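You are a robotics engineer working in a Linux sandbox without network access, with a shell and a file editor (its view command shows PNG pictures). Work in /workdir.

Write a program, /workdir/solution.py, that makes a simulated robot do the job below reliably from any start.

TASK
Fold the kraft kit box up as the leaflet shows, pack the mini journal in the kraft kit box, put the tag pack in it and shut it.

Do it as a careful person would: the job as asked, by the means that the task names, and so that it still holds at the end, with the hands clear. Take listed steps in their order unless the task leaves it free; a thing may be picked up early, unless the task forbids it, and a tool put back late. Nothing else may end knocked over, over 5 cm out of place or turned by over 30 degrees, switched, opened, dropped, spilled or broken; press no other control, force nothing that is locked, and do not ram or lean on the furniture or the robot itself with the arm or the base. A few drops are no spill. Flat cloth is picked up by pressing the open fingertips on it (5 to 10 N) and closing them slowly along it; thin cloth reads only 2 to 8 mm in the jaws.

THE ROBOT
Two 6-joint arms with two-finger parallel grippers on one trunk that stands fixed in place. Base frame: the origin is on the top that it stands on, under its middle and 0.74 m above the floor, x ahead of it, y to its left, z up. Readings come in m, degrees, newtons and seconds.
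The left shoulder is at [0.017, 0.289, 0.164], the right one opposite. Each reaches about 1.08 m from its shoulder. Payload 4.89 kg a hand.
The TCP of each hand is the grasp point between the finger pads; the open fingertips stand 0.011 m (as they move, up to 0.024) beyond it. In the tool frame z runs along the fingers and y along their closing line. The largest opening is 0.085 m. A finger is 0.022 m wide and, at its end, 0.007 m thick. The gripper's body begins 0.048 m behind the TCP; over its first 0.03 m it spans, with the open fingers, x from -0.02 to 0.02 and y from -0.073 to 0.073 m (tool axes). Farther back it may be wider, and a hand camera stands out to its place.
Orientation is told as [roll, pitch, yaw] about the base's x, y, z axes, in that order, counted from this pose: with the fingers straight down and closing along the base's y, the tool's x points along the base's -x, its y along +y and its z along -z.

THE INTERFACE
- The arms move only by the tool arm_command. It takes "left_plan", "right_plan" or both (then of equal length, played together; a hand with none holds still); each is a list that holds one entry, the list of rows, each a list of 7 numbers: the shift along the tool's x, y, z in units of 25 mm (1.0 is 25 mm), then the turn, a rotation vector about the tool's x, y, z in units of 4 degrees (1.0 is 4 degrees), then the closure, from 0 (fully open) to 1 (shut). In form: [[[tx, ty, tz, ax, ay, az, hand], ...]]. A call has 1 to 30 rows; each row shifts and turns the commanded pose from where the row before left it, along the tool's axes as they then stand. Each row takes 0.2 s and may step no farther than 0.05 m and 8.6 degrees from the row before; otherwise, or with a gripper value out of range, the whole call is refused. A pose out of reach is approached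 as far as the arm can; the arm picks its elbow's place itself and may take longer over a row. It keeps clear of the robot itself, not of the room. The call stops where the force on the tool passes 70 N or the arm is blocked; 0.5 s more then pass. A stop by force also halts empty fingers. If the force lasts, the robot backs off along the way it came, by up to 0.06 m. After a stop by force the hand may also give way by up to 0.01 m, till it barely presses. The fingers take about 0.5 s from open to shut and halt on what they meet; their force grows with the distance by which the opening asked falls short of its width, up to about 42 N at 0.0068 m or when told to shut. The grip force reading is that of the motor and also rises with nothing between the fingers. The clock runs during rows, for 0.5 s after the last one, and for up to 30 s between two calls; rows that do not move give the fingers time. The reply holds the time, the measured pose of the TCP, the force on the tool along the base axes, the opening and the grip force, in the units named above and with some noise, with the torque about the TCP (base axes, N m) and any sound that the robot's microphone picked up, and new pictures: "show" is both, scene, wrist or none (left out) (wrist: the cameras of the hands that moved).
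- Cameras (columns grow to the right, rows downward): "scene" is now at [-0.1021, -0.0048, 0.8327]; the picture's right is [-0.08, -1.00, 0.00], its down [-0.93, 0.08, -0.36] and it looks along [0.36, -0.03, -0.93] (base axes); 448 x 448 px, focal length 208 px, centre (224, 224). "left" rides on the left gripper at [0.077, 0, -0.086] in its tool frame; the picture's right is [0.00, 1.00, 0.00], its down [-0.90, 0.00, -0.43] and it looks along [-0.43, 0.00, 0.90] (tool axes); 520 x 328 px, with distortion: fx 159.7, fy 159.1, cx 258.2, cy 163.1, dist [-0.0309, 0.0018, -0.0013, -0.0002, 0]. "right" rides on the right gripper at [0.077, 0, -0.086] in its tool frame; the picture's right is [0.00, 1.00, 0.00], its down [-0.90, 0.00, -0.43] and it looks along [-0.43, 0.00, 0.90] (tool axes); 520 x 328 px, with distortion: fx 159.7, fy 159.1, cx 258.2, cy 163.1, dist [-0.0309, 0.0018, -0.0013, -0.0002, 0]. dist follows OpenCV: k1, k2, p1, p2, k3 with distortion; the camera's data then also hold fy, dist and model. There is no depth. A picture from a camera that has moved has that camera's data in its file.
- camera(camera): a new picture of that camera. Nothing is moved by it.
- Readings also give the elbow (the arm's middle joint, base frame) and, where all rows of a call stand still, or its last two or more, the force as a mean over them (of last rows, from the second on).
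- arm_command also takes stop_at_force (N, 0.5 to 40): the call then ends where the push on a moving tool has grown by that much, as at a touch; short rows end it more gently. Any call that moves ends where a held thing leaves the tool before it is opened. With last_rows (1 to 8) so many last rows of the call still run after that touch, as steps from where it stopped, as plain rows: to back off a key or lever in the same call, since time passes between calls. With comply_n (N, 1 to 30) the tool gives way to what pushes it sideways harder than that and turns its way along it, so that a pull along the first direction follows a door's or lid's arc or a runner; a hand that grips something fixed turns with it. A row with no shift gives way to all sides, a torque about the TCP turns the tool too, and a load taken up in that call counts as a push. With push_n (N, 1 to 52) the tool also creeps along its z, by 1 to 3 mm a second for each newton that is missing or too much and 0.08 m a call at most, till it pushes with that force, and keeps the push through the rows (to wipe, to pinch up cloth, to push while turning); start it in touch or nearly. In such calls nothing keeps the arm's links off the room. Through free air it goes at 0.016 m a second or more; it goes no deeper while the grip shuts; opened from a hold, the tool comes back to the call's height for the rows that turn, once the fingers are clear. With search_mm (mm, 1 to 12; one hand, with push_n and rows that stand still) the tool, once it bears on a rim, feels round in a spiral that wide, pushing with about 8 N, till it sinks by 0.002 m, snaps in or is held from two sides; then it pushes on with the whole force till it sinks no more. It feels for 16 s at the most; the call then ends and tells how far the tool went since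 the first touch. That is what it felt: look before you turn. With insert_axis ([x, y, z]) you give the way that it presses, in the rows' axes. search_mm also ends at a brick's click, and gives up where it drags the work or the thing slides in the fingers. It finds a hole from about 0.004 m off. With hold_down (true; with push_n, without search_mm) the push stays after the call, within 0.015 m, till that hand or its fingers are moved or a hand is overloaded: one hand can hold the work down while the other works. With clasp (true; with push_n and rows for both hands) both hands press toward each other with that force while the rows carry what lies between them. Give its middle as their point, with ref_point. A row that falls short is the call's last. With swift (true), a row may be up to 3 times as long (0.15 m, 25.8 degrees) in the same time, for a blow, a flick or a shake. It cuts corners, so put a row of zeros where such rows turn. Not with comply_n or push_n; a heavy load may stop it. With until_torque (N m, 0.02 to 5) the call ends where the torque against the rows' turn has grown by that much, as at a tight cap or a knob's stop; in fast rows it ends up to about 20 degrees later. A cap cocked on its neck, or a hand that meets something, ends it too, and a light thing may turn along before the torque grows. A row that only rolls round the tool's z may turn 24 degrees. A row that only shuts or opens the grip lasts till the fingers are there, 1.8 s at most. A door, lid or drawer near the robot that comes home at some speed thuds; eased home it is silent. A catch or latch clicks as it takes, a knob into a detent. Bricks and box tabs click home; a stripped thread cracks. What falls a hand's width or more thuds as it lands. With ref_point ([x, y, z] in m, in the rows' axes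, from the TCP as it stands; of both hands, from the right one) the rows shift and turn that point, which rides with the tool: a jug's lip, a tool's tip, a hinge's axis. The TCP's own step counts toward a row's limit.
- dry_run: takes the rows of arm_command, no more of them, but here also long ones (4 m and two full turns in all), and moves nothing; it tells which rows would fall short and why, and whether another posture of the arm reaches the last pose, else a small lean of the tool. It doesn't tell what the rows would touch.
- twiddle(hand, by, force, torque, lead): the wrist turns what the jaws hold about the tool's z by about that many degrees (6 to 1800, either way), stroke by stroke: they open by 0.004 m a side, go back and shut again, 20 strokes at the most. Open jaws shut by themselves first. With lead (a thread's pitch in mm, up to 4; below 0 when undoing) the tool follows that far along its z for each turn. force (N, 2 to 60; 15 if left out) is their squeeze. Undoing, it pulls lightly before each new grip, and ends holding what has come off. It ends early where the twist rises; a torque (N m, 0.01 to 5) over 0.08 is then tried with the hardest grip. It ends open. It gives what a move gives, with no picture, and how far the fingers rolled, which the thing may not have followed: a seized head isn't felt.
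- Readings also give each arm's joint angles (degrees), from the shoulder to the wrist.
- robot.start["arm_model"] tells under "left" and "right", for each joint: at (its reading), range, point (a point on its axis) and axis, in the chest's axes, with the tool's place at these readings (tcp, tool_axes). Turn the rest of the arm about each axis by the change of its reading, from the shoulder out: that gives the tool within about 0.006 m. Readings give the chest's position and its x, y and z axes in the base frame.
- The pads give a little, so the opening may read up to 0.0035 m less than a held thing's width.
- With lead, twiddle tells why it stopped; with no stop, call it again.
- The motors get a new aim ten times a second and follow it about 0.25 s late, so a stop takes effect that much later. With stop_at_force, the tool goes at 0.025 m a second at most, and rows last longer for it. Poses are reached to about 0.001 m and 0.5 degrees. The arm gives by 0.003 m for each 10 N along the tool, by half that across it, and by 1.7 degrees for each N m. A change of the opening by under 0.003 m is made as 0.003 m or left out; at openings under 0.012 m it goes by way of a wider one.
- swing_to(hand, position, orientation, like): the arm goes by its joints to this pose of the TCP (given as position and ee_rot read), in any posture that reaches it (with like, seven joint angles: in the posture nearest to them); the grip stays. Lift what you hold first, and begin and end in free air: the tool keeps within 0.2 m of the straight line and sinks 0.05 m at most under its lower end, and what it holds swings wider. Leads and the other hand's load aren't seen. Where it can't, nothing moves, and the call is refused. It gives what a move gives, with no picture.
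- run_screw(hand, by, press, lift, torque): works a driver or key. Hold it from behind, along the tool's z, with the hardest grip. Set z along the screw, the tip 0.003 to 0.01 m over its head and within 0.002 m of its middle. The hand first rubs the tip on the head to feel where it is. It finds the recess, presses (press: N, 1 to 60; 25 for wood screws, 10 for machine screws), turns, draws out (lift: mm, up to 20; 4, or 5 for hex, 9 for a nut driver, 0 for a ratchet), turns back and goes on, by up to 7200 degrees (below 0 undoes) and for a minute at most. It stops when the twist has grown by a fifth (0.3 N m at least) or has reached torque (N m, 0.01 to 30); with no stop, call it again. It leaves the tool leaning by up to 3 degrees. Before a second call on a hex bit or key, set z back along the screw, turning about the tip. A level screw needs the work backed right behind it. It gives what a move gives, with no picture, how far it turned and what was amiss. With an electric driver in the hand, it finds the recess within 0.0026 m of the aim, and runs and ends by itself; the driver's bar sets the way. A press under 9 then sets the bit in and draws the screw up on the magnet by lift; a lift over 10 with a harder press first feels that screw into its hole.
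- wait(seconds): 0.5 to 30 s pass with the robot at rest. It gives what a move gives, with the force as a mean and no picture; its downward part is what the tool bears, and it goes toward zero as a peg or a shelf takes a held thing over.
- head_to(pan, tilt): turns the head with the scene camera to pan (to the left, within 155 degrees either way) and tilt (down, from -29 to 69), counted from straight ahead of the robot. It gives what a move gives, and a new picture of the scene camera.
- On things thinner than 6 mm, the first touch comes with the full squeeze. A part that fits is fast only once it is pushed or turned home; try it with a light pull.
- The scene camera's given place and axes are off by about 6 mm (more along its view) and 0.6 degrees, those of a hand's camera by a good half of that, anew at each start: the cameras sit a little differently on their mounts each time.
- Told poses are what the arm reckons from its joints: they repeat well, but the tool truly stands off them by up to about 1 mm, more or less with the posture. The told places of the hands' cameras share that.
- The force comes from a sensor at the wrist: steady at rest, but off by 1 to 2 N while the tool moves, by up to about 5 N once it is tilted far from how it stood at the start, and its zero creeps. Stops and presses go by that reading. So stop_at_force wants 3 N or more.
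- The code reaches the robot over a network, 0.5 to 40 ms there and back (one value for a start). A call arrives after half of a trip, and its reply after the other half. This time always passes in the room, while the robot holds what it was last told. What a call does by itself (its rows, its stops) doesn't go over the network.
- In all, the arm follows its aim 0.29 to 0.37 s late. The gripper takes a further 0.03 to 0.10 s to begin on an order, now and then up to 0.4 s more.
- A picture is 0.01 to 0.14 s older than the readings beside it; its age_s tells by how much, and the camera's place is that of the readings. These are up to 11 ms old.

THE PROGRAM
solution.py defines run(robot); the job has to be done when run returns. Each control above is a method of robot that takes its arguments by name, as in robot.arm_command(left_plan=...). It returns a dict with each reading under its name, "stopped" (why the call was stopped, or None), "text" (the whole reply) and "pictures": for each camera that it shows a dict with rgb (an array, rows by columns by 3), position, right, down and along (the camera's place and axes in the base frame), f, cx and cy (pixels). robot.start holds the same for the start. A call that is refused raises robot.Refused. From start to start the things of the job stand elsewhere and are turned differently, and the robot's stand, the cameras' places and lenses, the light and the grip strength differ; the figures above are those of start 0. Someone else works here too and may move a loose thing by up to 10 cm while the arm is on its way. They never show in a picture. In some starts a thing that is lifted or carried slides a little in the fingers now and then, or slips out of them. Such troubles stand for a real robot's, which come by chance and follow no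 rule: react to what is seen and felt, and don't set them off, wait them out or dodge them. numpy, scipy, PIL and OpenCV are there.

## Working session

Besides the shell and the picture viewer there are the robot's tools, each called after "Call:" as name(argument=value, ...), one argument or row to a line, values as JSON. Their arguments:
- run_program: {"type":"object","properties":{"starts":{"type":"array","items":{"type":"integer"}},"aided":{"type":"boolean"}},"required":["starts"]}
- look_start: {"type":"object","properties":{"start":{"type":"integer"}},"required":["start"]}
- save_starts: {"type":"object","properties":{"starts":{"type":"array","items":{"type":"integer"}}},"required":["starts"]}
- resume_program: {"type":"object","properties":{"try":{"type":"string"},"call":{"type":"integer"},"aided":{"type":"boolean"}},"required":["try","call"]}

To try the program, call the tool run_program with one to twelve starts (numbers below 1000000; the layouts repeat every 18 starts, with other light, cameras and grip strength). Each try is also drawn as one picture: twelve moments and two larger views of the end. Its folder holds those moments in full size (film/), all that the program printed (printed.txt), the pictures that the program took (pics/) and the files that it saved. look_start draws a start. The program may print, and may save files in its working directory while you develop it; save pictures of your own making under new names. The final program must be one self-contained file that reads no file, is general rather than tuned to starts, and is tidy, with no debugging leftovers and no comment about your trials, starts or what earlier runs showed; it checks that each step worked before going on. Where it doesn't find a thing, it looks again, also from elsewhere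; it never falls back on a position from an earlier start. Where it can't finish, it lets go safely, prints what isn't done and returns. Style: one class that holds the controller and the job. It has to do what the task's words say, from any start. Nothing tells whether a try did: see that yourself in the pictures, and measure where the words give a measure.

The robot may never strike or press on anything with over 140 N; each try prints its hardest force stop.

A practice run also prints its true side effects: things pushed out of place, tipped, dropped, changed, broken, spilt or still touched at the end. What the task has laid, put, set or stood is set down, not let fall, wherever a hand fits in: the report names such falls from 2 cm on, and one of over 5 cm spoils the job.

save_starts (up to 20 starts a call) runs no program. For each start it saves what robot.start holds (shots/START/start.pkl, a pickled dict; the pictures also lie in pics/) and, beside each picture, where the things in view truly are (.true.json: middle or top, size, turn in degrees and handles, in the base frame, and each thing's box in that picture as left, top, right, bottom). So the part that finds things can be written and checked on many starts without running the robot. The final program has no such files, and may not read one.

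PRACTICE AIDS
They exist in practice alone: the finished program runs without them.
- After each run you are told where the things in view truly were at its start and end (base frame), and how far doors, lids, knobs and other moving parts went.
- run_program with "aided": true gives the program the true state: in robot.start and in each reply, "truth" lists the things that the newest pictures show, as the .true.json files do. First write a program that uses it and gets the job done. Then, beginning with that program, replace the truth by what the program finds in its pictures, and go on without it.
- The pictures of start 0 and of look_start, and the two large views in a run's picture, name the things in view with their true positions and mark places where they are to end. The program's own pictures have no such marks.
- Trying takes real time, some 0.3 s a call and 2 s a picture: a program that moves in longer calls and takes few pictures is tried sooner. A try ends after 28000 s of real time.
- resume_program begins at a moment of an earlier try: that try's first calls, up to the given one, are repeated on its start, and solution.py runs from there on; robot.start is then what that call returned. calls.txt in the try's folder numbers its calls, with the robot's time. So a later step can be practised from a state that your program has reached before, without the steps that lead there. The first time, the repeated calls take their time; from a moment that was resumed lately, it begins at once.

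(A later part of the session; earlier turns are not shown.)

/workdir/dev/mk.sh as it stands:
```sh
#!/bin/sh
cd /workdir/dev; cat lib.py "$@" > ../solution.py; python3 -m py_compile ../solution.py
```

```bash
cd /workdir; ls; ls src dev runs; wc -l src/*.py; cat src/mk.sh; cat src/a_head.py src/b_ctrl.py
```

```text
__pycache__
all.png
dev
pics
runs
shots
solution.py
src
start0
z.png
z2.png
dev:
e1.py
e10.py
e11.py
e12.py
e13.py
e14.py
e15.py
e16.py
e17.py
e18.py
e2.py
e3.py
e4.py
e5.py
e6.py
e7.py
e8.py
e9.py
lg.sh
lib.py
mk.sh
st1.py
st2.py
st3.py
t.py
top.py
util.py

runs:
002_start1
003_start13
004_start0
005_start15
006_start16
006_start2
007_start2
007_start7
008_start12
008_start7
010_start25
010_start43
010_start61
010_start7
011_start61
011_start7
012_start61
012_start7
013_start61
013_start7
014_start25
014_start61
014_start7
015_start61
015_start7
016_start61
016_start7
017_start61
017_start7
018_start7
019_start7
020_start7
021_start7
022_start7
023_start7
024_start7
025_start7
026_start7
027_start7
028_start7
029_start7
030_start7
031_start7
032_start7

src:
a_head.py
b_ctrl.py
d_prep.py
dev_base.py
mk.sh
t1.py
   77 src/a_head.py
  130 src/b_ctrl.py
   40 src/d_prep.py
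   41 src/dev_base.py
   24 src/t1.py
  312 total
#!/bin/sh
cd /workdir/src; cat "$@" > ../solution.py; python3 -m py_compile ../solution.py
"""Folds the kraft kit box up, packs the mini journal and the tag pack in it and shuts it.

Lengths are in mm and angles in degrees. The box frame has its origin under the middle of the
box's base, x toward the front wall and z up. A place on the table is (x, y, heading). A hand's
waypoint is (middle of the fingertips, tool axes, opening).
"""
import re

import cv2
import numpy as np
from scipy.optimize import least_squares
from scipy.spatial.transform import Rotation

HANDS = ("left", "right")
SIDE = {"left": 1, "right": -1}
OTHER = {"left": "right", "right": "left"}
UP = np.array([0.0, 0.0, 1.0])

TOOL_DOWN = np.diag([-1.0, 1.0, -1.0])  # tool axes at zero roll, pitch and yaw
ARM_FOOT = {"left": np.array([60.0, 420.0]), "right": np.array([60.0, -420.0])}
NEAREST_WRIST = 278.0  # an arm cannot fold its wrist closer to its foot
WRIST_TO_TIP = 266.0
FULL_OPENING = 85.0
ROW_TIME = 0.2
EDGE = 11.0  # half the width of a finger

# Where the box is worked on: every hand pose there is in reach and clear of the mast.
FRONT_STATION = (210.0, 20.0, -35.0)
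BACK_STATION = (310.0, -70.0, -32.0)
PACK_STATION = (285.0, -55.0, -32.0)

ITEM_SIZE = {"mini journal": (82.0, 57.0, 17.0), "tag pack": (85.0, 50.0, 16.5)}
ITEM_SEAT = {"mini journal": -33.0, "tag pack": 38.0}  # y in the box


def cos(angle):
    return np.cos(np.radians(angle))


def sin(angle):
    return np.sin(np.radians(angle))


def wrap(angle, middle=0.0):
    return (angle - middle + 180.0) % 360.0 - 180.0 + middle


def bearing(vector):
    return np.degrees(np.arctan2(vector[1], vector[0]))


def turn(angle, axis=UP):
    return Rotation.from_rotvec(np.radians(angle) * np.asarray(axis, float)).as_matrix()


def between(first, second, share):
    """The orientation that lies this share of the way from the first to the second."""
    whole = Rotation.from_matrix(first.T @ second).as_rotvec()
    return first @ Rotation.from_rotvec(share * whole).as_matrix()


def tool_axes(camera, lean=0.0, toward=None):
    """Fingers down, the camera at one bearing, the wrist leaning toward that or another one."""
    toward = camera if toward is None else toward
    return turn(lean, (-sin(toward), cos(toward), 0)) @ turn(camera + 180) @ TOOL_DOWN


def tip_reach(opening):
    """How far the fingertips stand beyond the TCP."""
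    return np.sqrt(57.0 ** 2 - (opening / 2 - 5.9) ** 2) - 32.7


def on_table(place, points):
    """Points given in the frame of a thing, in the robot's frame."""
    return np.asarray(points, float) @ turn(place[2]).T + (place[0], place[1], 0.0)


class KitBoxPacker:
    def __init__(self, robot):
        self.robot = robot
        self.reply = robot.start
        self.aim = {hand: self.measured(hand) for hand in HANDS}
        self.mount_error = {hand: np.zeros(6) for hand in HANDS}
        self.box = None
        self.folds = {}
        self.items = {}

    # ---------------------------------------------------------------- moving the hands

    def measured(self, hand):
        axes = Rotation.from_euler("xyz", self.reply[hand + "_ee_rot"], degrees=True).as_matrix() @ TOOL_DOWN
        opening = float(np.clip(self.width(hand), 0.0, FULL_OPENING))
        return np.array(self.reply[hand + "_position"]) * 1000 + axes[:, 2] * tip_reach(opening), axes, opening

    def width(self, hand):
        return self.reply[hand + "_width"] * 1000

    def force(self, hand):
        """The force on a hand along the axes of the box."""
        return turn(-self.box[2]) @ self.reply.get(hand + "_mean force", self.reply[hand + "_wrist_force"])

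    def trim(self, *hands):
        """Counts further moves from where these hands stand; the openings asked for stay."""
        for hand in hands:
            tip, axes, width = self.measured(hand)
            opening = self.aim[hand][2]
            self.aim[hand] = (tip + axes[:, 2] * (tip_reach(opening) - tip_reach(width)), axes, opening)

    def pause(self, seconds):
        self.reply = self.robot.wait(seconds=seconds)

    def sample(self, paths, speed, spin):
        """One waypoint a row for each hand; the hands pass their n-th waypoints together."""
        tracks = {hand: [self.aim[hand]] for hand in paths}
        for n in range(max(map(len, paths.values()))):
            legs = {hand: (tracks[hand][-1], path[min(n, len(path) - 1)]) for hand, path in paths.items()}
            seconds = max(max(np.linalg.norm(end[0] - start[0]) / speed,
                              np.degrees(Rotation.from_matrix(start[1].T @ end[1]).magnitude()) / spin)
                          for start, end in legs.values())
            count = max(1, int(np.ceil(seconds / ROW_TIME - 1e-6)))
            for hand, (start, end) in legs.items():
                tracks[hand] += [(start[0] + (end[0] - start[0]) * share, between(start[1], end[1], share),
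                                  start[2] + (end[2] - start[2]) * share)
                                 for share in np.arange(1, count + 1) / count]
        return {hand: track[1:] for hand, track in tracks.items()}

    def rows(self, hand, track):
        poses = [(tip - axes[:, 2] * tip_reach(opening), axes, opening)
                 for tip, axes, opening in [self.aim[hand]] + track]
        return [[*map(float, before.T @ (tcp - start) / 25),
                 *map(float, np.degrees(Rotation.from_matrix(before.T @ axes).as_rotvec()) / 4),
                 float(np.clip(1 - opening / FULL_OPENING, 0, 1))]
                for (start, before, _), (tcp, axes, opening) in zip(poses, poses[1:])]

    def move(self, speed=120.0, spin=35.0, carrying=False, **paths):
        """Runs the hands through their waypoints and tells whether a click was heard."""
        tracks = self.sample(paths, speed, spin)
        length, done, clicked = len(next(iter(tracks.values()))), 0, False
        while done < length:
            part = {hand: track[done:done + 30] for hand, track in tracks.items()}
            self.reply = self.robot.arm_command(**{hand + "_plan": [self.rows(hand, part[hand])] for hand in part})
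            clicked |= "click" in self.reply["text"]
            stop = self.reply["stopped"]
            if not stop and "out of reach" not in self.reply["text"]:
                self.aim.update({hand: part[hand][-1] for hand in part})
                done += 30
                continue
            row = re.search(r"row (\d+)", stop or "")
            last = int(row.group(1)) - 1 if row else -1
            self.aim.update({hand: part[hand][last] for hand in part})
            tracks.update({hand: [self.aim[hand]] * length for hand in HANDS if hand not in tracks})
            self.trim(*HANDS)
            if carrying or not row or "left the tool" not in stop:
                raise RuntimeError(stop or "a hand could not reach its place")
            done += last + 1  # pinched card has only shifted between the pads
        return clicked

    def grip(self, hand, opening):
        """Sets the opening with the fingertips kept in place, and gives the width read."""
        self.move(**{hand: [(*self.aim[hand][:2], opening)] * 4})
        return self.width(hand)

    def raised(self, hand, height):
        tip, axes, opening = self.aim[hand]
        return np.array([tip[0], tip[1], max(tip[2], height)]), axes, opening

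    def route(self, hand, goal, height):
        """Up to a height, round the arm's foot without winding the wrist up, and down to the goal."""
        start, foot = self.raised(hand, height), ARM_FOOT[hand]
        ends = [(np.linalg.norm(tip[:2] - foot), bearing(tip[:2] - foot), max(tip[2], height),
                 wrap(bearing(axes[:, 0]), 85 * SIDE[hand])) for tip, axes, _ in (start, goal)]
        tilts = [turn(-end[3]) @ pose[1] for end, pose in zip(ends, (start, goal))]
        path = [start]
        for share in (0.25, 0.5, 0.75, 1.0):
            radius, angle, z, yaw = (1 - share) * np.array(ends[0]) + share * np.array(ends[1])
            tip = np.array([foot[0] + radius * cos(angle), foot[1] + radius * sin(angle), z])
            path.append((tip, turn(yaw) @ between(*tilts, share), goal[2]))
        return path + [goal]

    def travel(self, height=75.0, **goals):
        self.move(speed=180.0, **{hand: self.route(hand, goal, height) for hand, goal in goals.items()})

    def at(self, x, y, z, axes, opening=0.0):
        """A waypoint given in the box frame."""
        return on_table(self.box, (x, y, z)), turn(self.box[2]) @ axes, opening

    def resting(self, hand):
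        return np.array([315.0, 275.0 * SIDE[hand], 160.0]), tool_axes(70 * SIDE[hand]), FULL_OPENING

    def pressing(self, hand, x, y, z):
        """Shut fingers on a spot, the wrist leaning out where the spot is near the arm's foot."""
        offset = np.array([x, y]) - ARM_FOOT[hand]
        out = bearing(offset)
        lean = max(4.0, np.degrees(np.arcsin(np.clip((NEAREST_WRIST - np.linalg.norm(offset)) / WRIST_TO_TIP, 0, 0.6))))
        to_middle = 7.0 * np.array([-cos(lean) * cos(out), -cos(lean) * sin(out), sin(lean)])
        return np.array([x, y, z]) + to_middle, tool_axes(out + 90 * SIDE[hand], lean, out), 0.0

    def slide(self, tracks, top, push):
        """Presses shut fingertips on something of this height and draws it along the tracks."""
        self.travel(**{hand: self.pressing(hand, *track[0], top + 12) for hand, track in tracks.items()})
        self.move(speed=40.0, **{hand: [self.pressing(hand, *track[0], top + 3)] for hand, track in tracks.items()})
        self.trim(*tracks)
        z = top - 0.3 * push
        self.move(speed=6.0, **{hand: [self.pressing(hand, *track[0], z)] for hand, track in tracks.items()})
        self.move(speed=35.0, **{hand: [self.pressing(hand, *spot, z) for spot in track] for hand, track in tracks.items()})
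        self.move(speed=60.0, **{hand: [self.raised(hand, top + 25)] for hand in tracks})
```

```bash
cd /workdir; cat src/d_prep.py src/dev_base.py src/t1.py
```

```text
    # ---------------------------------------------------------------- making room

    def parking_spot(self, hand):
        """Beside the stations and the blank, and where the hand can later pick a thing up."""
        corners = on_table(self.box, [(x, y, 0) for x in (-114, 0, 114, 156) for y in (-125, 125)])
        for y in np.arange(275.0, 330.0, 10.0) * SIDE[hand]:
            if np.linalg.norm(corners[:, :2] - (310.0, y), axis=1).min() > 75:
                break
        return np.array([310.0, y])

    def park(self, name):
        """Slides a thing out of the way of the folding."""
        for _ in range(4):
            hand = "left" if self.items[name][1] > 0 else "right"
            spot = self.parking_spot(hand)
            if np.linalg.norm(self.items[name][:2] - spot) < 25:
                return
            self.slide({hand: np.linspace(self.items[name][:2], spot, 6)}, ITEM_SIZE[name][2], push=6.0)
            self.find_item(name, expected=spot)
        raise RuntimeError(f"the {name} could not be moved aside")

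    def drag_box(self, goal):
        """Draws the box to a place with two fingertips on its base, turning it stroke by stroke."""
        start = self.box.copy()
        whole = wrap(goal[2] - start[2])
        if cos(start[2]) < 0:  # the lid points away from the robot: draw it in before it swings round
            pivot = on_table(start, (25, 0, 0))[:2]
        else:
            pivot = (max(start[0], goal[0]), goal[1])
        strokes = max(1, int(np.ceil(abs(whole) / 42)))
        for n in range(strokes):
            first, last = start[2] + whole * np.array([n, n + 1]) / strokes
            places = [self.box] + [(*pivot, heading) for heading in np.linspace(first, last, 6)]
            places += [(goal[0], goal[1], last)] * (n == strokes - 1)
            across = 90 - (first + last) / 2
            spot = 72 * np.array([cos(across), sin(across), 0])
            self.slide({hand: [on_table(place, SIDE[hand] * spot)[:2] for place in places] for hand in HANDS},
                       top=3.0, push=7.0)
            self.box = np.array(places[-1], float)


import pickle
SHORT={'right side':'S+','left side':'S-','right front ear':'E+','left front ear':'E-','front wall':'F','wall top':'T','inner wall':'I','right back ear':'e+','left back ear':'e-','back wall':'B','lid':'L','right lid wing':'W+','left lid wing':'W-','lid flap':'P'}
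def f3(v,n=1): return '['+' '.join(f'{x:.{n}f}' for x in v)+']'
class DevBase(KitBoxPacker):
    def __init__(s,robot):
        s.logf=open('log.txt','w'); s.vlog=open('moves.txt','w'); s.tr={}; s.shots=[]
        super().__init__(robot); s.take(robot.start)
    def log(s,*a): print(f"{s.reply['t']:.0f}s",*a,file=s.logf,flush=True); print('##',*a,file=s.vlog,flush=True)
    def take(s,r):
        s.now={t['name']:t for t in r.get('truth',[])}; s.tr.update(s.now)
    def true_box(s):
        t=s.now.get('kraft kit box') or s.tr['kraft kit box']; ys=[t['yaw']-90]
        for q in s.now.values():
            off={'front wall':90,'wall top':90,'inner wall':90,'back wall':-90,'lid':-90,'lid flap':-90,'left side':180,'right side':0}.get(q['name'][14:])
            if off is not None and 'axis' in q: ys.append(ys[0]+wrap(bearing(q['axis'])+off-ys[0]))
        return np.array([t['centre'][0]*1000,t['centre'][1]*1000,wrap(np.mean(ys[1:] or ys))])
    def true_item(s,n):
        t=s.tr[n]; return np.array([t['centre'][0]*1000,t['centre'][1]*1000,wrap(t['yaw']+90)])
    def angles(s):
        a={n[14:]:t['now'] for n,t in s.now.items() if 'now' in t}
        return ' '.join(f"{b}{a[k]:.0f}" for k,b in SHORT.items() if abs(a.get(k,0))>(7 if b[0] in 'eE' else 1.5))
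    def snap(s,cam,tag=''):
        r=s.robot.camera(camera=cam); s.take(r); p=r['pictures'][cam]
        s.shots.append(dict(tag=tag,cam=cam,pic=p,truth=r.get('truth'),box=s.box,folds=dict(s.folds),hand=s.measured(cam) if cam!='scene' else None))
        pickle.dump(s.shots,open('shots.pkl','wb')); return p
    def move(s,*a,**k):
        import sys
        try: return super().move(*a,**k)
        finally:
            f=sys._getframe(1); name=f.f_code.co_name
            if name in('travel','grip','both'): name=f.f_back.f_code.co_name+'.'+name
            r=s.reply; t=f"{name} {r['t']:.0f}s"; B=turn(-s.box[2]) if s.box is not None else np.eye(3); O=np.array([*s.box[:2],0]) if s.box is not None else np.zeros(3)
            for h in HANDS:
                F=B@r.get(h+'_mean force',r[h+'_wrist_force'])
                if h in k or np.linalg.norm(F)>5:
                    p,R,w=s.measured(h); e=B@(p-s.aim[h][0])
                    t+=f" |{h[0].upper()} {f3(B@(p-O))}"+(f" e{f3(e)}" if np.linalg.norm(e)>1.2 else '')+(f" F{f3(F,0)}" if np.linalg.norm(F)>1.8 else '')+(f" w{w:.1f}" if .5<w<84 else '')
            x=[l[:130] for l in r['text'].split('\n') if not l.startswith(('t:','left_','right_','chest','head','left joints','right joints','pictures','truth')) and l!='stopped: None']
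            if x: s.log('!!',t,*x)
            else: print(t,file=s.vlog,flush=True)
class Dev(DevBase):
    def find_item(s,name,expected=None):
        hand='left' if expected[1]>0 else 'right'
        s.travel(**{hand:s.resting(hand)}); s.snap(hand,'item'); s.items[name]=s.true_item(name); s.log(name,f3(s.items[name],0),'wanted',f3(expected,0))
def run(robot):
    s=Dev(robot); s.shots.append(dict(tag='start',cam='scene',pic=robot.start['pictures']['scene'],truth=robot.start['truth'],box=None,folds={}))
    try:
        s.travel(height=330,**{h:(np.array([230.,130*SIDE[h],250]),tool_axes(0),85.) for h in HANDS})
        for h in HANDS: s.snap(h,'survey')
        s.snap('scene','survey')
        s.box=s.true_box(); s.log('box',f3(s.box))
        s.items={n:s.true_item(n) for n in ITEM_SIZE}
        s.travel(**{h:s.resting(h) for h in HANDS})
        for h in HANDS: s.snap(h,'rest')
        for n in ITEM_SIZE: s.park(n)
        s.drag_box(FRONT_STATION)
        s.travel(**{h:s.resting(h) for h in HANDS})
        for h in HANDS:
            for cam,z in ((90,220),(0,130),(-90+1e-3,200)):
                c=cam*SIDE[h]; s.travel(**{h:s.at(-20-57*cos(c),-57*sin(c),z,tool_axes(c),85.)}) if abs(cam)<91 and cam>-1 else s.travel(**{h:s.at(-20-57*cos(c),-57*sin(c),z,tool_axes(c+30*SIDE[h]),85.)})
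                s.pause(0.5); s.snap(h,'calib')
            s.travel(**{h:s.resting(h)})
        s.log('box',f3(s.true_box()),s.angles())
    except RuntimeError as e: s.log('FAIL',e)
```

```bash
cd /workdir; cat dev/lib.py dev/util.py
```

```text
import numpy as np, json, pickle, time
import cv2
from scipy.spatial.transform import Rotation as Rot
R0=np.diag([-1.,1,-1])
Z=np.array([0,0,1.])
def unit(v): v=np.asarray(v,float); return v/np.linalg.norm(v)
def rot(axis,deg): return Rot.from_rotvec(unit(axis)*np.radians(deg)).as_matrix()
def rpy(R): return Rot.from_matrix(R@R0.T).as_euler('xyz',degrees=True).tolist()
def from_rpy(e): return Rot.from_euler('xyz',e,degrees=True).as_matrix()@R0
def frame(z,x):
    z=unit(z); x=np.asarray(x,float); x=unit(x-z*(x@z)); return np.array([x,np.cross(z,x),z]).T
def cam_pose(pos,along,down):
    along=unit(along); down=np.array(down,float);down=unit(down-along*(down@along))
    C=np.array([np.cross(down,along),down,along]).T
    Ct=np.array([[0,1,0],[-.903,0,-.43],[-.43,0,.903]]).T
    R=Rot.from_matrix(C@Ct.T).as_matrix()
    return np.array(pos)-R@np.array([.077,0,-.086]),R
def f3(v,n=4): return '['+' '.join(f'{x:.{n}f}' for x in v)+']'
def ik(h,p,R,flip=False):
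    """joint angles (as read) and the arm's points"""
    M=np.diag([1,1 if h=='left' else -1,1.]); p=M@p; z=M@R[:,2]; x=M@R[:,0]
    W=p-0.242*z; b=np.array([.06,.42,.164]); dv=W-b; rr=np.hypot(*dv[:2])
    if rr<.135: return None
    ph=np.arctan2(dv[1],dv[0])+np.arcsin(.134/rr); er=np.array([np.cos(ph),np.sin(ph),0]); el=np.cross(Z,er)
    a6=unit(np.cross(z,el))*(-1 if flip else 1); w1=W-.1*a6-b; r,hz=w1@er,w1[2]
    c=(r*r+hz*hz-.425**2-.392**2)/(2*.425*.392)
    if abs(c)>1: return None
    q4=np.arccos(c); q2=np.arctan2(r,hz)-np.arctan2(.392*np.sin(q4),.425+.392*c)
    q5=(np.degrees(q2+q4+np.arctan2(a6[2],a6@er))+66)%360-66
    q6=np.degrees(np.arctan2(np.cross(-el,z)@a6,-el@z))
    q7=np.degrees(np.arctan2(np.cross(-a6,x)@-z,-a6@x))
    return [float(v) for v in (-np.degrees(ph),np.degrees(q2),0,np.degrees(q4),q5,q6,q7)]
SHORT={'right side':'S+','left side':'S-','right front ear':'E+','left front ear':'E-','front wall':'F','wall top':'T','inner wall':'I','right back ear':'e+','left back ear':'e-','back wall':'B','lid':'L','right lid wing':'W+','left lid wing':'W-','lid flap':'P'}
class Dev:
    def __init__(s,robot):
        s.robot=robot; s.r=robot.start; s.logf=open('log.txt','w'); s.cmd={}; s.grip={}; s.truths=[]; s.n=0; s.B=np.eye(3); s.O=np.zeros(3)
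        for h in('left','right'):
            s.cmd[h]=s.meas(h); s.grip[h]=float(np.clip(1-s.r[h+'_width']/0.085,0,1))
            if s.grip[h]>0.97: s.grip[h]=1.0
    def log(s,*a): print(*a,file=s.logf,flush=True)
    def meas(s,h): return np.array(s.r[h+'_position']),from_rpy(s.r[h+'_ee_rot'])
    def note(s,tag,hands):
        r=s.r; t=f"{tag} {r['t']:.0f}s"
        for h in hands:
            p,R=s.meas(h); e=(p-s.cmd[h][0])*1000; a=np.degrees(Rot.from_matrix(R@s.cmd[h][1].T).magnitude())
            t+=f" | {h[0].upper()} p{f3(s.B.T@(p+R[:,2]*(24.3-57+np.sqrt(57**2-(r[h+'_width']*500-5.9)**2))/1000-s.O)*1000,1)}{(' e'+f3(s.B.T@e,1)) if np.linalg.norm(e)>1.2 else ''}{f' a{a:.1f}' if a>0.7 else ''} F{f3(s.B.T@r.get(h+'_mean force',r[h+'_wrist_force']),1)}"+(f" w{r[h+'_width']*1000:.1f}" if r[h+'_width']>0.0005 else '')
        if r.get('stopped'): t+=' STOP '+str(r['stopped'])[8:].replace('the force on the tool','F')[:45]
        for l in r['text'].split('\n'):
            if not l.startswith(('t:','left_','right_','chest','head','left joints','right joints','stop','pictures','truth')): t+=' ## '+l[:160]
        if tag[0]!='.' or 'STOP' in t or '##' in t: s.log(t)
    def swing(s,h,p,R,like=None):
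        kw={'like':like or ik(h,np.array(p),R)}
        try: s.r=s.robot.swing_to(hand=h,position=list(map(float,p)),orientation=rpy(R),**kw)
        except s.robot.Refused as e: s.log('swing refused',h,f3(p),e); return False
        s.cmd[h]=(np.array(p),R); s.note('.swing'+f3(s.r[h+'_joint angles'],0),[h]); return True
    def shot(s,cam):
        r=s.robot.camera(camera=cam); s.angles(r); return r['pictures'][cam]
    def angles(s,r):
        if 'truth' in r:
            tr=r['truth']; s.truths.append(tr); pickle.dump(s.truths,open('truths.pkl','wb'))
            th=tr['things'] if isinstance(tr,dict) else tr
            s.ang={t['name'].replace('kraft kit box ',''):t['now'] for t in th if 'now' in t}
            s.log('   ',' '.join(f"{b}={s.ang[a]:.0f}" for a,b in SHORT.items() if abs(s.ang.get(a,0))>(7 if b[0] in 'eE' else 1.5)), *[f"@{f3((s.B.T@(t['centre']-s.O)*1000),0)} {t['yaw']:.0f} t{t['tilt']}" for t in th if t['name']=='kraft kit box'])
    def dense(s,paths,v,w):
        """paths: hand -> list of (p,R,grip); equal length"""
        out={h:[] for h in paths}; cur={h:(*s.cmd[h],s.grip[h]) for h in paths}
        for k in range(len(next(iter(paths.values())))):
            n=1; tgt={}
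            for h in paths:
                e=paths[h][k]; p,R=np.asarray(e[0],float),e[1]; g=e[2] if len(e)>2 and e[2] is not None else cur[h][2]
                rv=Rot.from_matrix(cur[h][1].T@R).as_rotvec(); tgt[h]=(p,rv,g,R)
                n=max(n,int(np.ceil(np.linalg.norm(p-cur[h][0])/v-1e-6)),int(np.ceil(np.degrees(np.linalg.norm(rv))/w-1e-6)))
            for h in paths:
                p,rv,g,R=tgt[h]; p0,Ra,g0=cur[h]
                for i in range(1,n+1):
                    a=i/n; out[h].append((p0+(p-p0)*a,Ra@Rot.from_rotvec(rv*a).as_matrix(),g0+(g-g0)*a))
                cur[h]=(p,R,g)
        return out
    def rows(s,h,poses):
        p0,Ra=s.cmd[h]; rows=[]
        for p,R,g in poses:
            rows.append([*map(float,Ra.T@(p-p0)/0.025),*map(float,np.degrees(Rot.from_matrix(Ra.T@R).as_rotvec())/4),float(np.clip(g,0,1))]); p0,Ra=p,R
        return rows
    def move(s,tag='move',v=0.04,w=8,show=None,left=None,right=None,**kw):
        paths={h:p for h,p in(('left',left),('right',right)) if p is not None}
        d=s.dense(paths,v,w); n=len(next(iter(d.values())))
        for i in range(0,n,30):
            args={h+'_plan':[s.rows(h,d[h][i:i+30])] for h in d}
            if show and i+30>=n: args['show']=show
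            s.r=s.robot.arm_command(**args,**kw)
            for h in d:
                e=d[h][i:i+30][-1]; s.cmd[h]=e[:2]; s.grip[h]=e[2]
            s.note(tag,list(d))
            if 'out of reach' in s.r['text']: raise RuntimeError('short')
            if s.r['stopped'] or 'push_n' in kw or 'comply_n' in kw:
                for h in d: s.cmd[h]=s.meas(h)
            if s.r['stopped']: break
        if show: s.angles(s.r)
        return s.r
    def dry(s,left=None,right=None):
        paths={h:p for h,p in(('left',left),('right',right)) if p is not None}
        d=s.dense(paths,1,170)
        r=s.robot.dry_run(**{h+'_plan':[s.rows(h,d[h])] for h in d}); return r['text']
    def box(s,r=None):
        th=(r or s.robot.start)['truth']
        t=[t for t in th if t['name']=='kraft kit box'][0]
        ys=[t['yaw']-90]
        for q in th:
            n=q['name'][14:]; off={'front wall':90,'wall top':90,'inner wall':90,'back wall':-90,'lid':-90,'lid flap':-90,'left side':180,'right side':0}.get(n)
            if off is not None: ys.append(ys[0]+(np.degrees(np.arctan2(q['axis'][1],q['axis'][0]))+off-ys[0]+180)%360-180)
        s.B=rot(Z,np.mean(ys[1:] or ys)); s.O=np.array([*t['centre'][:2],0])
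    def rebox(s): s.box({'truth':s.truths[-1]})
    def G(s,x,y,z,R,w=0):
        off=24.3-57+np.sqrt(57**2-(w/2-5.9)**2)
        return (s.P(x,y,z)-R[:,2]*off/1000,R,1-w/85)
    def up(s,h,dz): return (s.cmd[h][0]+Z*dz/1000,s.cmd[h][1])
    def P(s,x,y,z): return s.O+s.B@np.array([x,y,z])/1000
    def F(s,z,x): return s.B@frame(z,x)
    def tip(s,xyz,R,g=1.0,off=(0,0,24)):
        return (s.P(*xyz)-R@np.array(off)/1000,R,g)
import json,glob,numpy as np,cv2,pickle
from PIL import Image
exec(open('/workdir/dev/lib.py').read())
def load(f):
    c=json.load(open(f.replace('.png','.json'))); c={k:(np.array(v) if isinstance(v,list) else v) for k,v in c.items()}
    c['rgb']=np.array(Image.open(f).convert('RGB')); return c
def project(c,P):
    d=np.asarray(P)-c['position']; z=d@c['along']; x=d@c['right']/z; y=d@c['down']/z
    if 'dist' in c:
        k1,k2,p1,p2,k3=c['dist']; r2=x*x+y*y; s=1+k1*r2+k2*r2*r2+k3*r2**3
        x,y=x*s+2*p1*x*y+p2*(r2+2*x*x),y*s+p1*(r2+2*y*y)+2*p2*x*y
    u=np.stack([c['cx']+c['f']*x,c['cy']+c.get('fy',c['f'])*y],-1); u[z<0.005]=-1e4
    return u
def rectify(c,O,B,xr,yr,res,z=3):
    X,Y=np.meshgrid(np.arange(*xr,res),np.arange(yr[1],yr[0],-res))
    P=O+np.stack([X,Y,0*X+z],-1)@B.T/1000
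    u=project(c,P).astype(np.float32)
    return cv2.remap(c['rgb'],u[...,0],u[...,1],cv2.INTER_CUBIC)
```

```bash
cd /workdir; cat dev/st2.py dev/st3.py; echo ------; cat dev/e7.py; echo -----; cat dev/e10.py
```

```text
c_=lambda a:np.cos(np.radians(a)); s_=lambda a:np.sin(np.radians(a))
SY={'left':1,'right':-1}; OTHER={'left':'right','right':'left'}
def RV(d,h,lean=0): return d.F([0,-SY[h]*s_(lean),-c_(lean)],[0,SY[h],0])
def RN(d,n,lean=0,flip=1): return d.F([-n[0]*s_(lean),-n[1]*s_(lean),-c_(lean)],[flip*n[0],flip*n[1],0])
def sides(d,top=(66,22),hold=4):
    RL=RV(d,'left'); RR=RV(d,'right')
    d.swing('left',*d.tip((0,145,60),RL)[:2]); d.swing('right',*d.tip((0,-145,60),RR)[:2])
    def both(tag,pts,**kw):
        d.move(tag,left=[d.G(0,y+11,z,RL) for y,z in pts],right=[d.G(0,-y-11,z,RR) for y,z in pts],**kw)
    both('.down',[(134,24)]*3+[(134,4),(134,0),(128,0)])
    both('.lift',[(117,0),(117,0),(116,6),(114.5,11),(113,17),(112,22),(112,22)],v=0.003)
    both('.off',[(124,15),(132,10),(132,2)],v=0.008)
    both('.on',[(124,2),(119,13),(111,24),(100,25),(88,25),(66,22),top],v=0.006)
    d.robot.wait(seconds=hold)
    both('sides',[(88,28),(100,30),(105,60)],v=0.02,show='wrist'); d.rebox()
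def hold(d,h,x,y,depth=8,other=None):
    R=RV(d,h,15); o=OTHER[h]
    path={h:[d.G(x,y,70,R),d.G(x,y,14,R),d.G(x,y,9,R),d.G(x,y,6,R),d.G(x,y,6-depth/2,R),d.G(x,y,6-depth,R)]}
    if other: path[o]=other+other[-1:]*3
    d.move('.hold',v=0.025,**path)
def ear(d,h,sx,top=140,wait=4):
    sy=SY[h]
    def pt(a,r=33,z=None):
        b=min(a,80); lean=np.interp(a,[0,70,110],[8,8,0]); z=z or np.interp(a,[0,70,110],[12,16,26])
        m=np.array([s_(b),c_(b)]); R=RN(d,(m[0]*sx,m[1]*sy),lean)
        n=np.array([s_(a),c_(a)]); p=np.array([65.7+r*c_(a),90-r*s_(a)])+n*(1.5+11*abs(c_(a-b))+10*abs(s_(a-b)))
        return d.G(p[0]*sx,p[1]*sy,z,R)
    R=pt(0)[1]
    hold(d,OTHER[h],-25*sx,-50*sy,5,[d.G(97*sx,119*sy,70,R),d.G(97*sx,119*sy,40,R),d.G(97*sx,116*sy,12,R)])
    d.move('.ear',**{h:[pt(a) for a in (0,20,45)]},v=0.012)
    d.move('.ear',**{h:[pt(a) for a in (60,80,90,110,125,top,top,top)]},v=0.012)
    d.robot.wait(seconds=wait)
    d.move('.off',**{h:[pt(a) for a in (120,100,80,60)]+[pt(60,z=70),d.G(60*sx,110*sy,70,R)]},v=0.025)
    d.move('.rel',**{OTHER[h]:[d.up(OTHER[h],70)]})
def straighten(d):
    RL=RV(d,'left'); RR=RV(d,'right')
    def both(tag,pts,**kw):
        d.move(tag,left=[d.G(0,y+11,z,RL) for y,z in pts],right=[d.G(0,-y-11,z,RR) for y,z in pts],**kw)
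    both('.go',[(110,70),(110,28)])
    both('.push',[(95,28),(86,28),(86,28)],v=0.006)
    d.robot.wait(seconds=2)
    both('.off',[(105,28),(105,70)],v=0.015,show='wrist')
def front(d,k):
    h='right'; R=d.F([0,0,-1],[1,0,0]); T=lambda x,z,y=0:d.G(x+11,y,z,R)
    hold(d,'left',-35,45,11,[T(166,70),T(166,8),T(166,8)])
    arc=[T(69+x,z) for x,z in ((79.7,7),(78.3,16.6),(72.5,33.8),(67,42))]
    for i in (0,1):
        d.move('.in',right=[T(166,8),T(166,2),T(166,-2.5),T(158,-2.5)],v=0.02)
        d.move('.in',right=[T(148.5,-2.5)]*3,v=0.003)
        d.move('.arc',right=[T(149,0)]+arc,v=0.01)
        if i==0: d.robot.wait(seconds=2); d.move('.off',right=[T(170,42)],v=0.02)
    y=-15
    d.move('arc',right=[T(69+x,z,y) for x,z in ((60,48),(45,55),(25,63),(7,68),(-1,72),(-15,70),(-15,70))],v=0.008,show='wrist')
    for pts in (((41,59),),((29,47),(22,43)),((22,34),),((24,27),(25.5,24)))[:4-k%2]:
        d.move('over',right=[T(x,z,y) for x,z in pts+pts[-1:]],v=0.005,show='wrist')
    d.robot.wait(seconds=5)
    d.move('.off',right=[T(20,36,y),T(14,50,y),T(14,95,y)],v=0.015,show='wrist')
def roll(d,k):
    y=-20
    def T(ax,az,bx,bz):
        t=np.degrees(np.arctan2(az-bz,bx-ax)); R=d.F([-s_(t),0,-c_(t)],[0,-1,0])
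        return d.G((ax+bx)/2,y,(az+bz)/2,R,np.hypot(ax-bx,az-bz))
    d.move('.go',right=[T(60,130,130,82),T(60,130,130,82)])
    d.move('go',right=[T(42,72,111,25)],v=0.015,show='wrist')
    d.move('roll',right=[T(10,70,72,27),T(10,70,72,27)],v=0.008,show='wrist')
    for p in ((36,45,71.5,24),(42,30,71.5,22),(52,21,71.5,19),(60.5,18,71,18),(65.6,18,65.7,18)):
        d.move('roll',right=[T(*p)]*3,v=0.004,w=3,show='wrist')
    d.move('.rel',right=[T(50,18,81,18)]*4)
    d.move('rel',right=[T(50,70,81,70)],show='both')
    d.move('.rel',left=[d.up('left',70)])
def press_top(d):
    R=RV(d,'right'); T=lambda z:d.G(65.5,0,z,R)
    d.move('.go',right=[T(70),T(70),T(70),T(47)],v=0.02)
    for z in (40,36,32): d.move('press',right=[T(z),T(z)],v=0.002,show='wrist')
    d.move('.up',right=[T(70)],show='wrist')
def repose(d,x,y,psi):
    T=lambda z,w:d.G(65.5,0,z,RV(d,'right'),w)
    d.move('.grip',right=[T(70,40),T(70,40),T(70,40),T(16,40),T(16,20),T(16,0),T(16,0),T(16,0)],v=0.02)
    d.B=rot(Z,psi); d.O=np.array([x,y,0])
    d.move('slide',right=[T(16,0),T(16,0)],v=0.012,w=4)
    d.move('.rel',right=[T(16,40)]*3)
    d.move('.rel',right=[T(70,40)],show='wrist'); d.rebox()
WING=dict(lift=[(23,0),(23,0),(22,5),(20.5,10),(19,15),(18.5,18),(18.5,18)],off=[(31,12),(38,8),(38,2)],on=[(29,2),(25,10),(19,19),(10,20),(0,20),(-16,18),(-24,16)])
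def wings(d,zend=11):
    RL=RV(d,'left'); RR=RV(d,'right'); x=-183
    def both(tag,pts,**kw):
        d.move(tag,left=[d.G(x,81.8+y+11,z,RL) for y,z in pts],right=[d.G(x,-81.8-y-11,z,RR) for y,z in pts],**kw)
    both('.go',[(40,70),(40,24),(40,8)],v=0.03)
    both('.down',[(40,3),(40,1),(40,-1),(34,-1)],v=0.004)
    both('lift',WING['lift'],v=0.003,show='wrist')
    both('.off',WING['off'],v=0.008,show='wrist')
    both('on',WING['on']+[(-31,zend)]*2,v=0.005,show='wrist')
    d.robot.wait(seconds=5)
    both('.off',[(-24,17),(-14,22),(0,24),(15,24),(20,70)],v=0.008,show='wrist'); d.rebox()
def flap(d,zend=11):
    R=d.F([0,0,-1],[0,1,0]); R=d.F([0,0,-1],[-1,0,0]); y=30
    T=lambda a,z:d.G(-236-a-11,y,z,R)
    hold(d,'right',-150,-40,14,[T(40,70),T(40,8),T(40,8)])
    d.move('.down',left=[T(40,3),T(40,1),T(40,-2),T(34,-2)],v=0.004)
    d.move('in',left=[T(25,-2)]*2,v=0.003)
    d.move('lift',left=[T(a,z) for a,z in ((25,0),(24,5),(22.5,10),(21,14),(20,17),(20,17))],v=0.003,show='wrist')
    d.move('.off',left=[T(*p) for p in WING['off']],v=0.008,show='wrist')
    d.move('on',left=[T(*p) for p in WING['on']+[(-31,zend)]*2],v=0.005,show='wrist')
    d.robot.wait(seconds=5)
    d.move('.off',left=[T(*p) for p in [(-24,17),(-14,22),(0,24),(15,24),(20,70)]],v=0.008,show='wrist')
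    d.move('.rel',right=[d.up('right',70)]); d.rebox()
def pin(d,h,x,y,force,other=None,lean=15):
    R=RV(d,h,lean); o=OTHER[h]
    path={h:[d.G(x,y,70,R),d.G(x,y,14,R),d.G(x,y,8,R),d.G(x,y,5.5,R)]}
    if other: path[o]=other+other[-1:]
    d.move('.pin',v=0.025,**path)
    d.move('pin',**{h:[d.cmd[h]]*10},push_n=force,hold_down=True)
def raise_lid(d):
    R=d.F([0,0,-1],[-1,0,0]); y=20
    T=lambda a,z:d.G(-69-a-11,y,z,R); A=lambda t,r=165.5,dz=0:T(r*c_(t),r*s_(t)-dz)
    pin(d,'right',0,y,30,[T(180,70),T(180,8),T(180,4)])
    d.move('.in',left=[T(178,1),T(168,1),T(167,1)],v=0.003)
    d.move('.in',left=[T(167,-1.5)]*2,v=0.001)
    d.move('in',left=[T(166,-1.5)]*2,v=0.001)
    d.move('arc',left=[A(t) for t in (0,3,8,15,22,30,30)],v=0.012,show='wrist')
    d.robot.wait(seconds=2)
    d.move('.off',left=[T(175,70),T(178,15)],v=0.025,show='wrist')
def grip_front(d,lean=28,y=-52):
    R=RV(d,'right',lean); T=lambda t,w:d.G(65.5,y-t*s_(lean),22+t*c_(lean),R,w)
    d.move('.up',right=[d.up('right',60)])
    d.move('.grip',right=[T(60,36),T(60,36),T(0,36),T(0,20),T(0,0),T(0,0),T(0,0)],v=0.02)
    return T
def raise_lid(d):
    R=d.F([0,0,-1],[-1,0,0]); y=30
    T=lambda a,z:d.G(-69-a-11,y,z,R); A=lambda t,r=165.5,dz=0:T(r*c_(t),r*s_(t)-dz)
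    d.move('.in',left=[T(178,4)])
    d.move('.in',left=[T(178,1),T(168,1),T(167,1)],v=0.003)
    d.move('.in',left=[T(167,-1.5)]*2,v=0.001)
    d.move('in',left=[T(166,-1.5)]*2,v=0.001)
    d.move('arc',left=[A(t,166) for t in (0,3,8,15,22,30,38)],v=0.012,show='wrist')
    d.move('arc',left=[A(t,167,dz) for t,dz in ((46,3),(54,8),(62,14),(70,18),(80,20),(90,20),(97,20))],v=0.015,show='wrist')
    d.robot.wait(seconds=5)
    d.move('.off',left=[A(t,167,20) for t in (80,65,50)]+[T(125,105)],v=0.025,show='wrist')
def shut(d,G):
    R=d.F([0,0,-1],[-1,0,0]); y=30
    T=lambda a,z:d.G(-69-a-11,y,z,R); A=lambda t,r=165.5,dz=0:T(r*c_(t),r*s_(t)-dz)
    Lp=lambda l,r=108:T(-r*s_(l)+1.5*c_(l),40.5+r*c_(l)+1.5*s_(l))
    d.move('shut',left=[A(t,167,20) for t in (54,65,80,90,97)]+[Lp(l) for l in (20,28,35)],v=0.02,show='wrist')
    d.move('.rel',right=[G(0,36)]*3+[G(70,36)])
    for ls in ((35,),(45,),(55,65),(72,),(78,),(84,),(90,),(93,)):
        d.move('shut',left=[Lp(l) for l in ls+ls[-1:]],v=0.006,show='wrist')
    d.move('rel',left=[d.up('left',30),d.up('left',100)],v=0.01,show='wrist')
    d.robot.wait(seconds=10); d.angles(d.robot.camera(camera='left'))
------
def run(robot):
    d=Dev(robot); d.box(); k=[182.4,188.2,177.8,219.6].index(robot.start['pictures']['scene']['f'])
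    sides(d,top=(62,17),hold=6)
    ear(d,'right',1,147); ear(d,'left',1,147); d.rebox(); straighten(d); d.rebox()
    front(d,k); roll(d,k)
-----
def run(robot):
    d=Dev(robot); d.angles(robot.start); d.box(); y=-18
    d.log(robot.start['left_wrist_force'],robot.start['right_width'])
    def T(ax,az,bx,bz):
        t=np.degrees(np.arctan2(az-bz,bx-ax)); R=d.F([-s_(t),0,-c_(t)],[0,-1,0])
        return d.G((ax+bx)/2,y,(az+bz)/2,R,np.hypot(ax-bx,az-bz))
    for p in ((50,14,71.5,14),(48,9,71.5,9),(55,10,71,10),(59,12,71,12),(65.6,13,65.7,13),(65.6,15,65.7,15),(65.6,11,65.7,11),(65.6,8,65.7,8)):
        d.move('roll',right=[T(*p)]*3,v=0.004,w=3,show='wrist')
    d.move('.rel',right=[T(50,12,81,12)]*4)
    d.move('rel',right=[T(50,70,81,70)],show='both')
    d.move('.rel',left=[d.up('left',70)])
```

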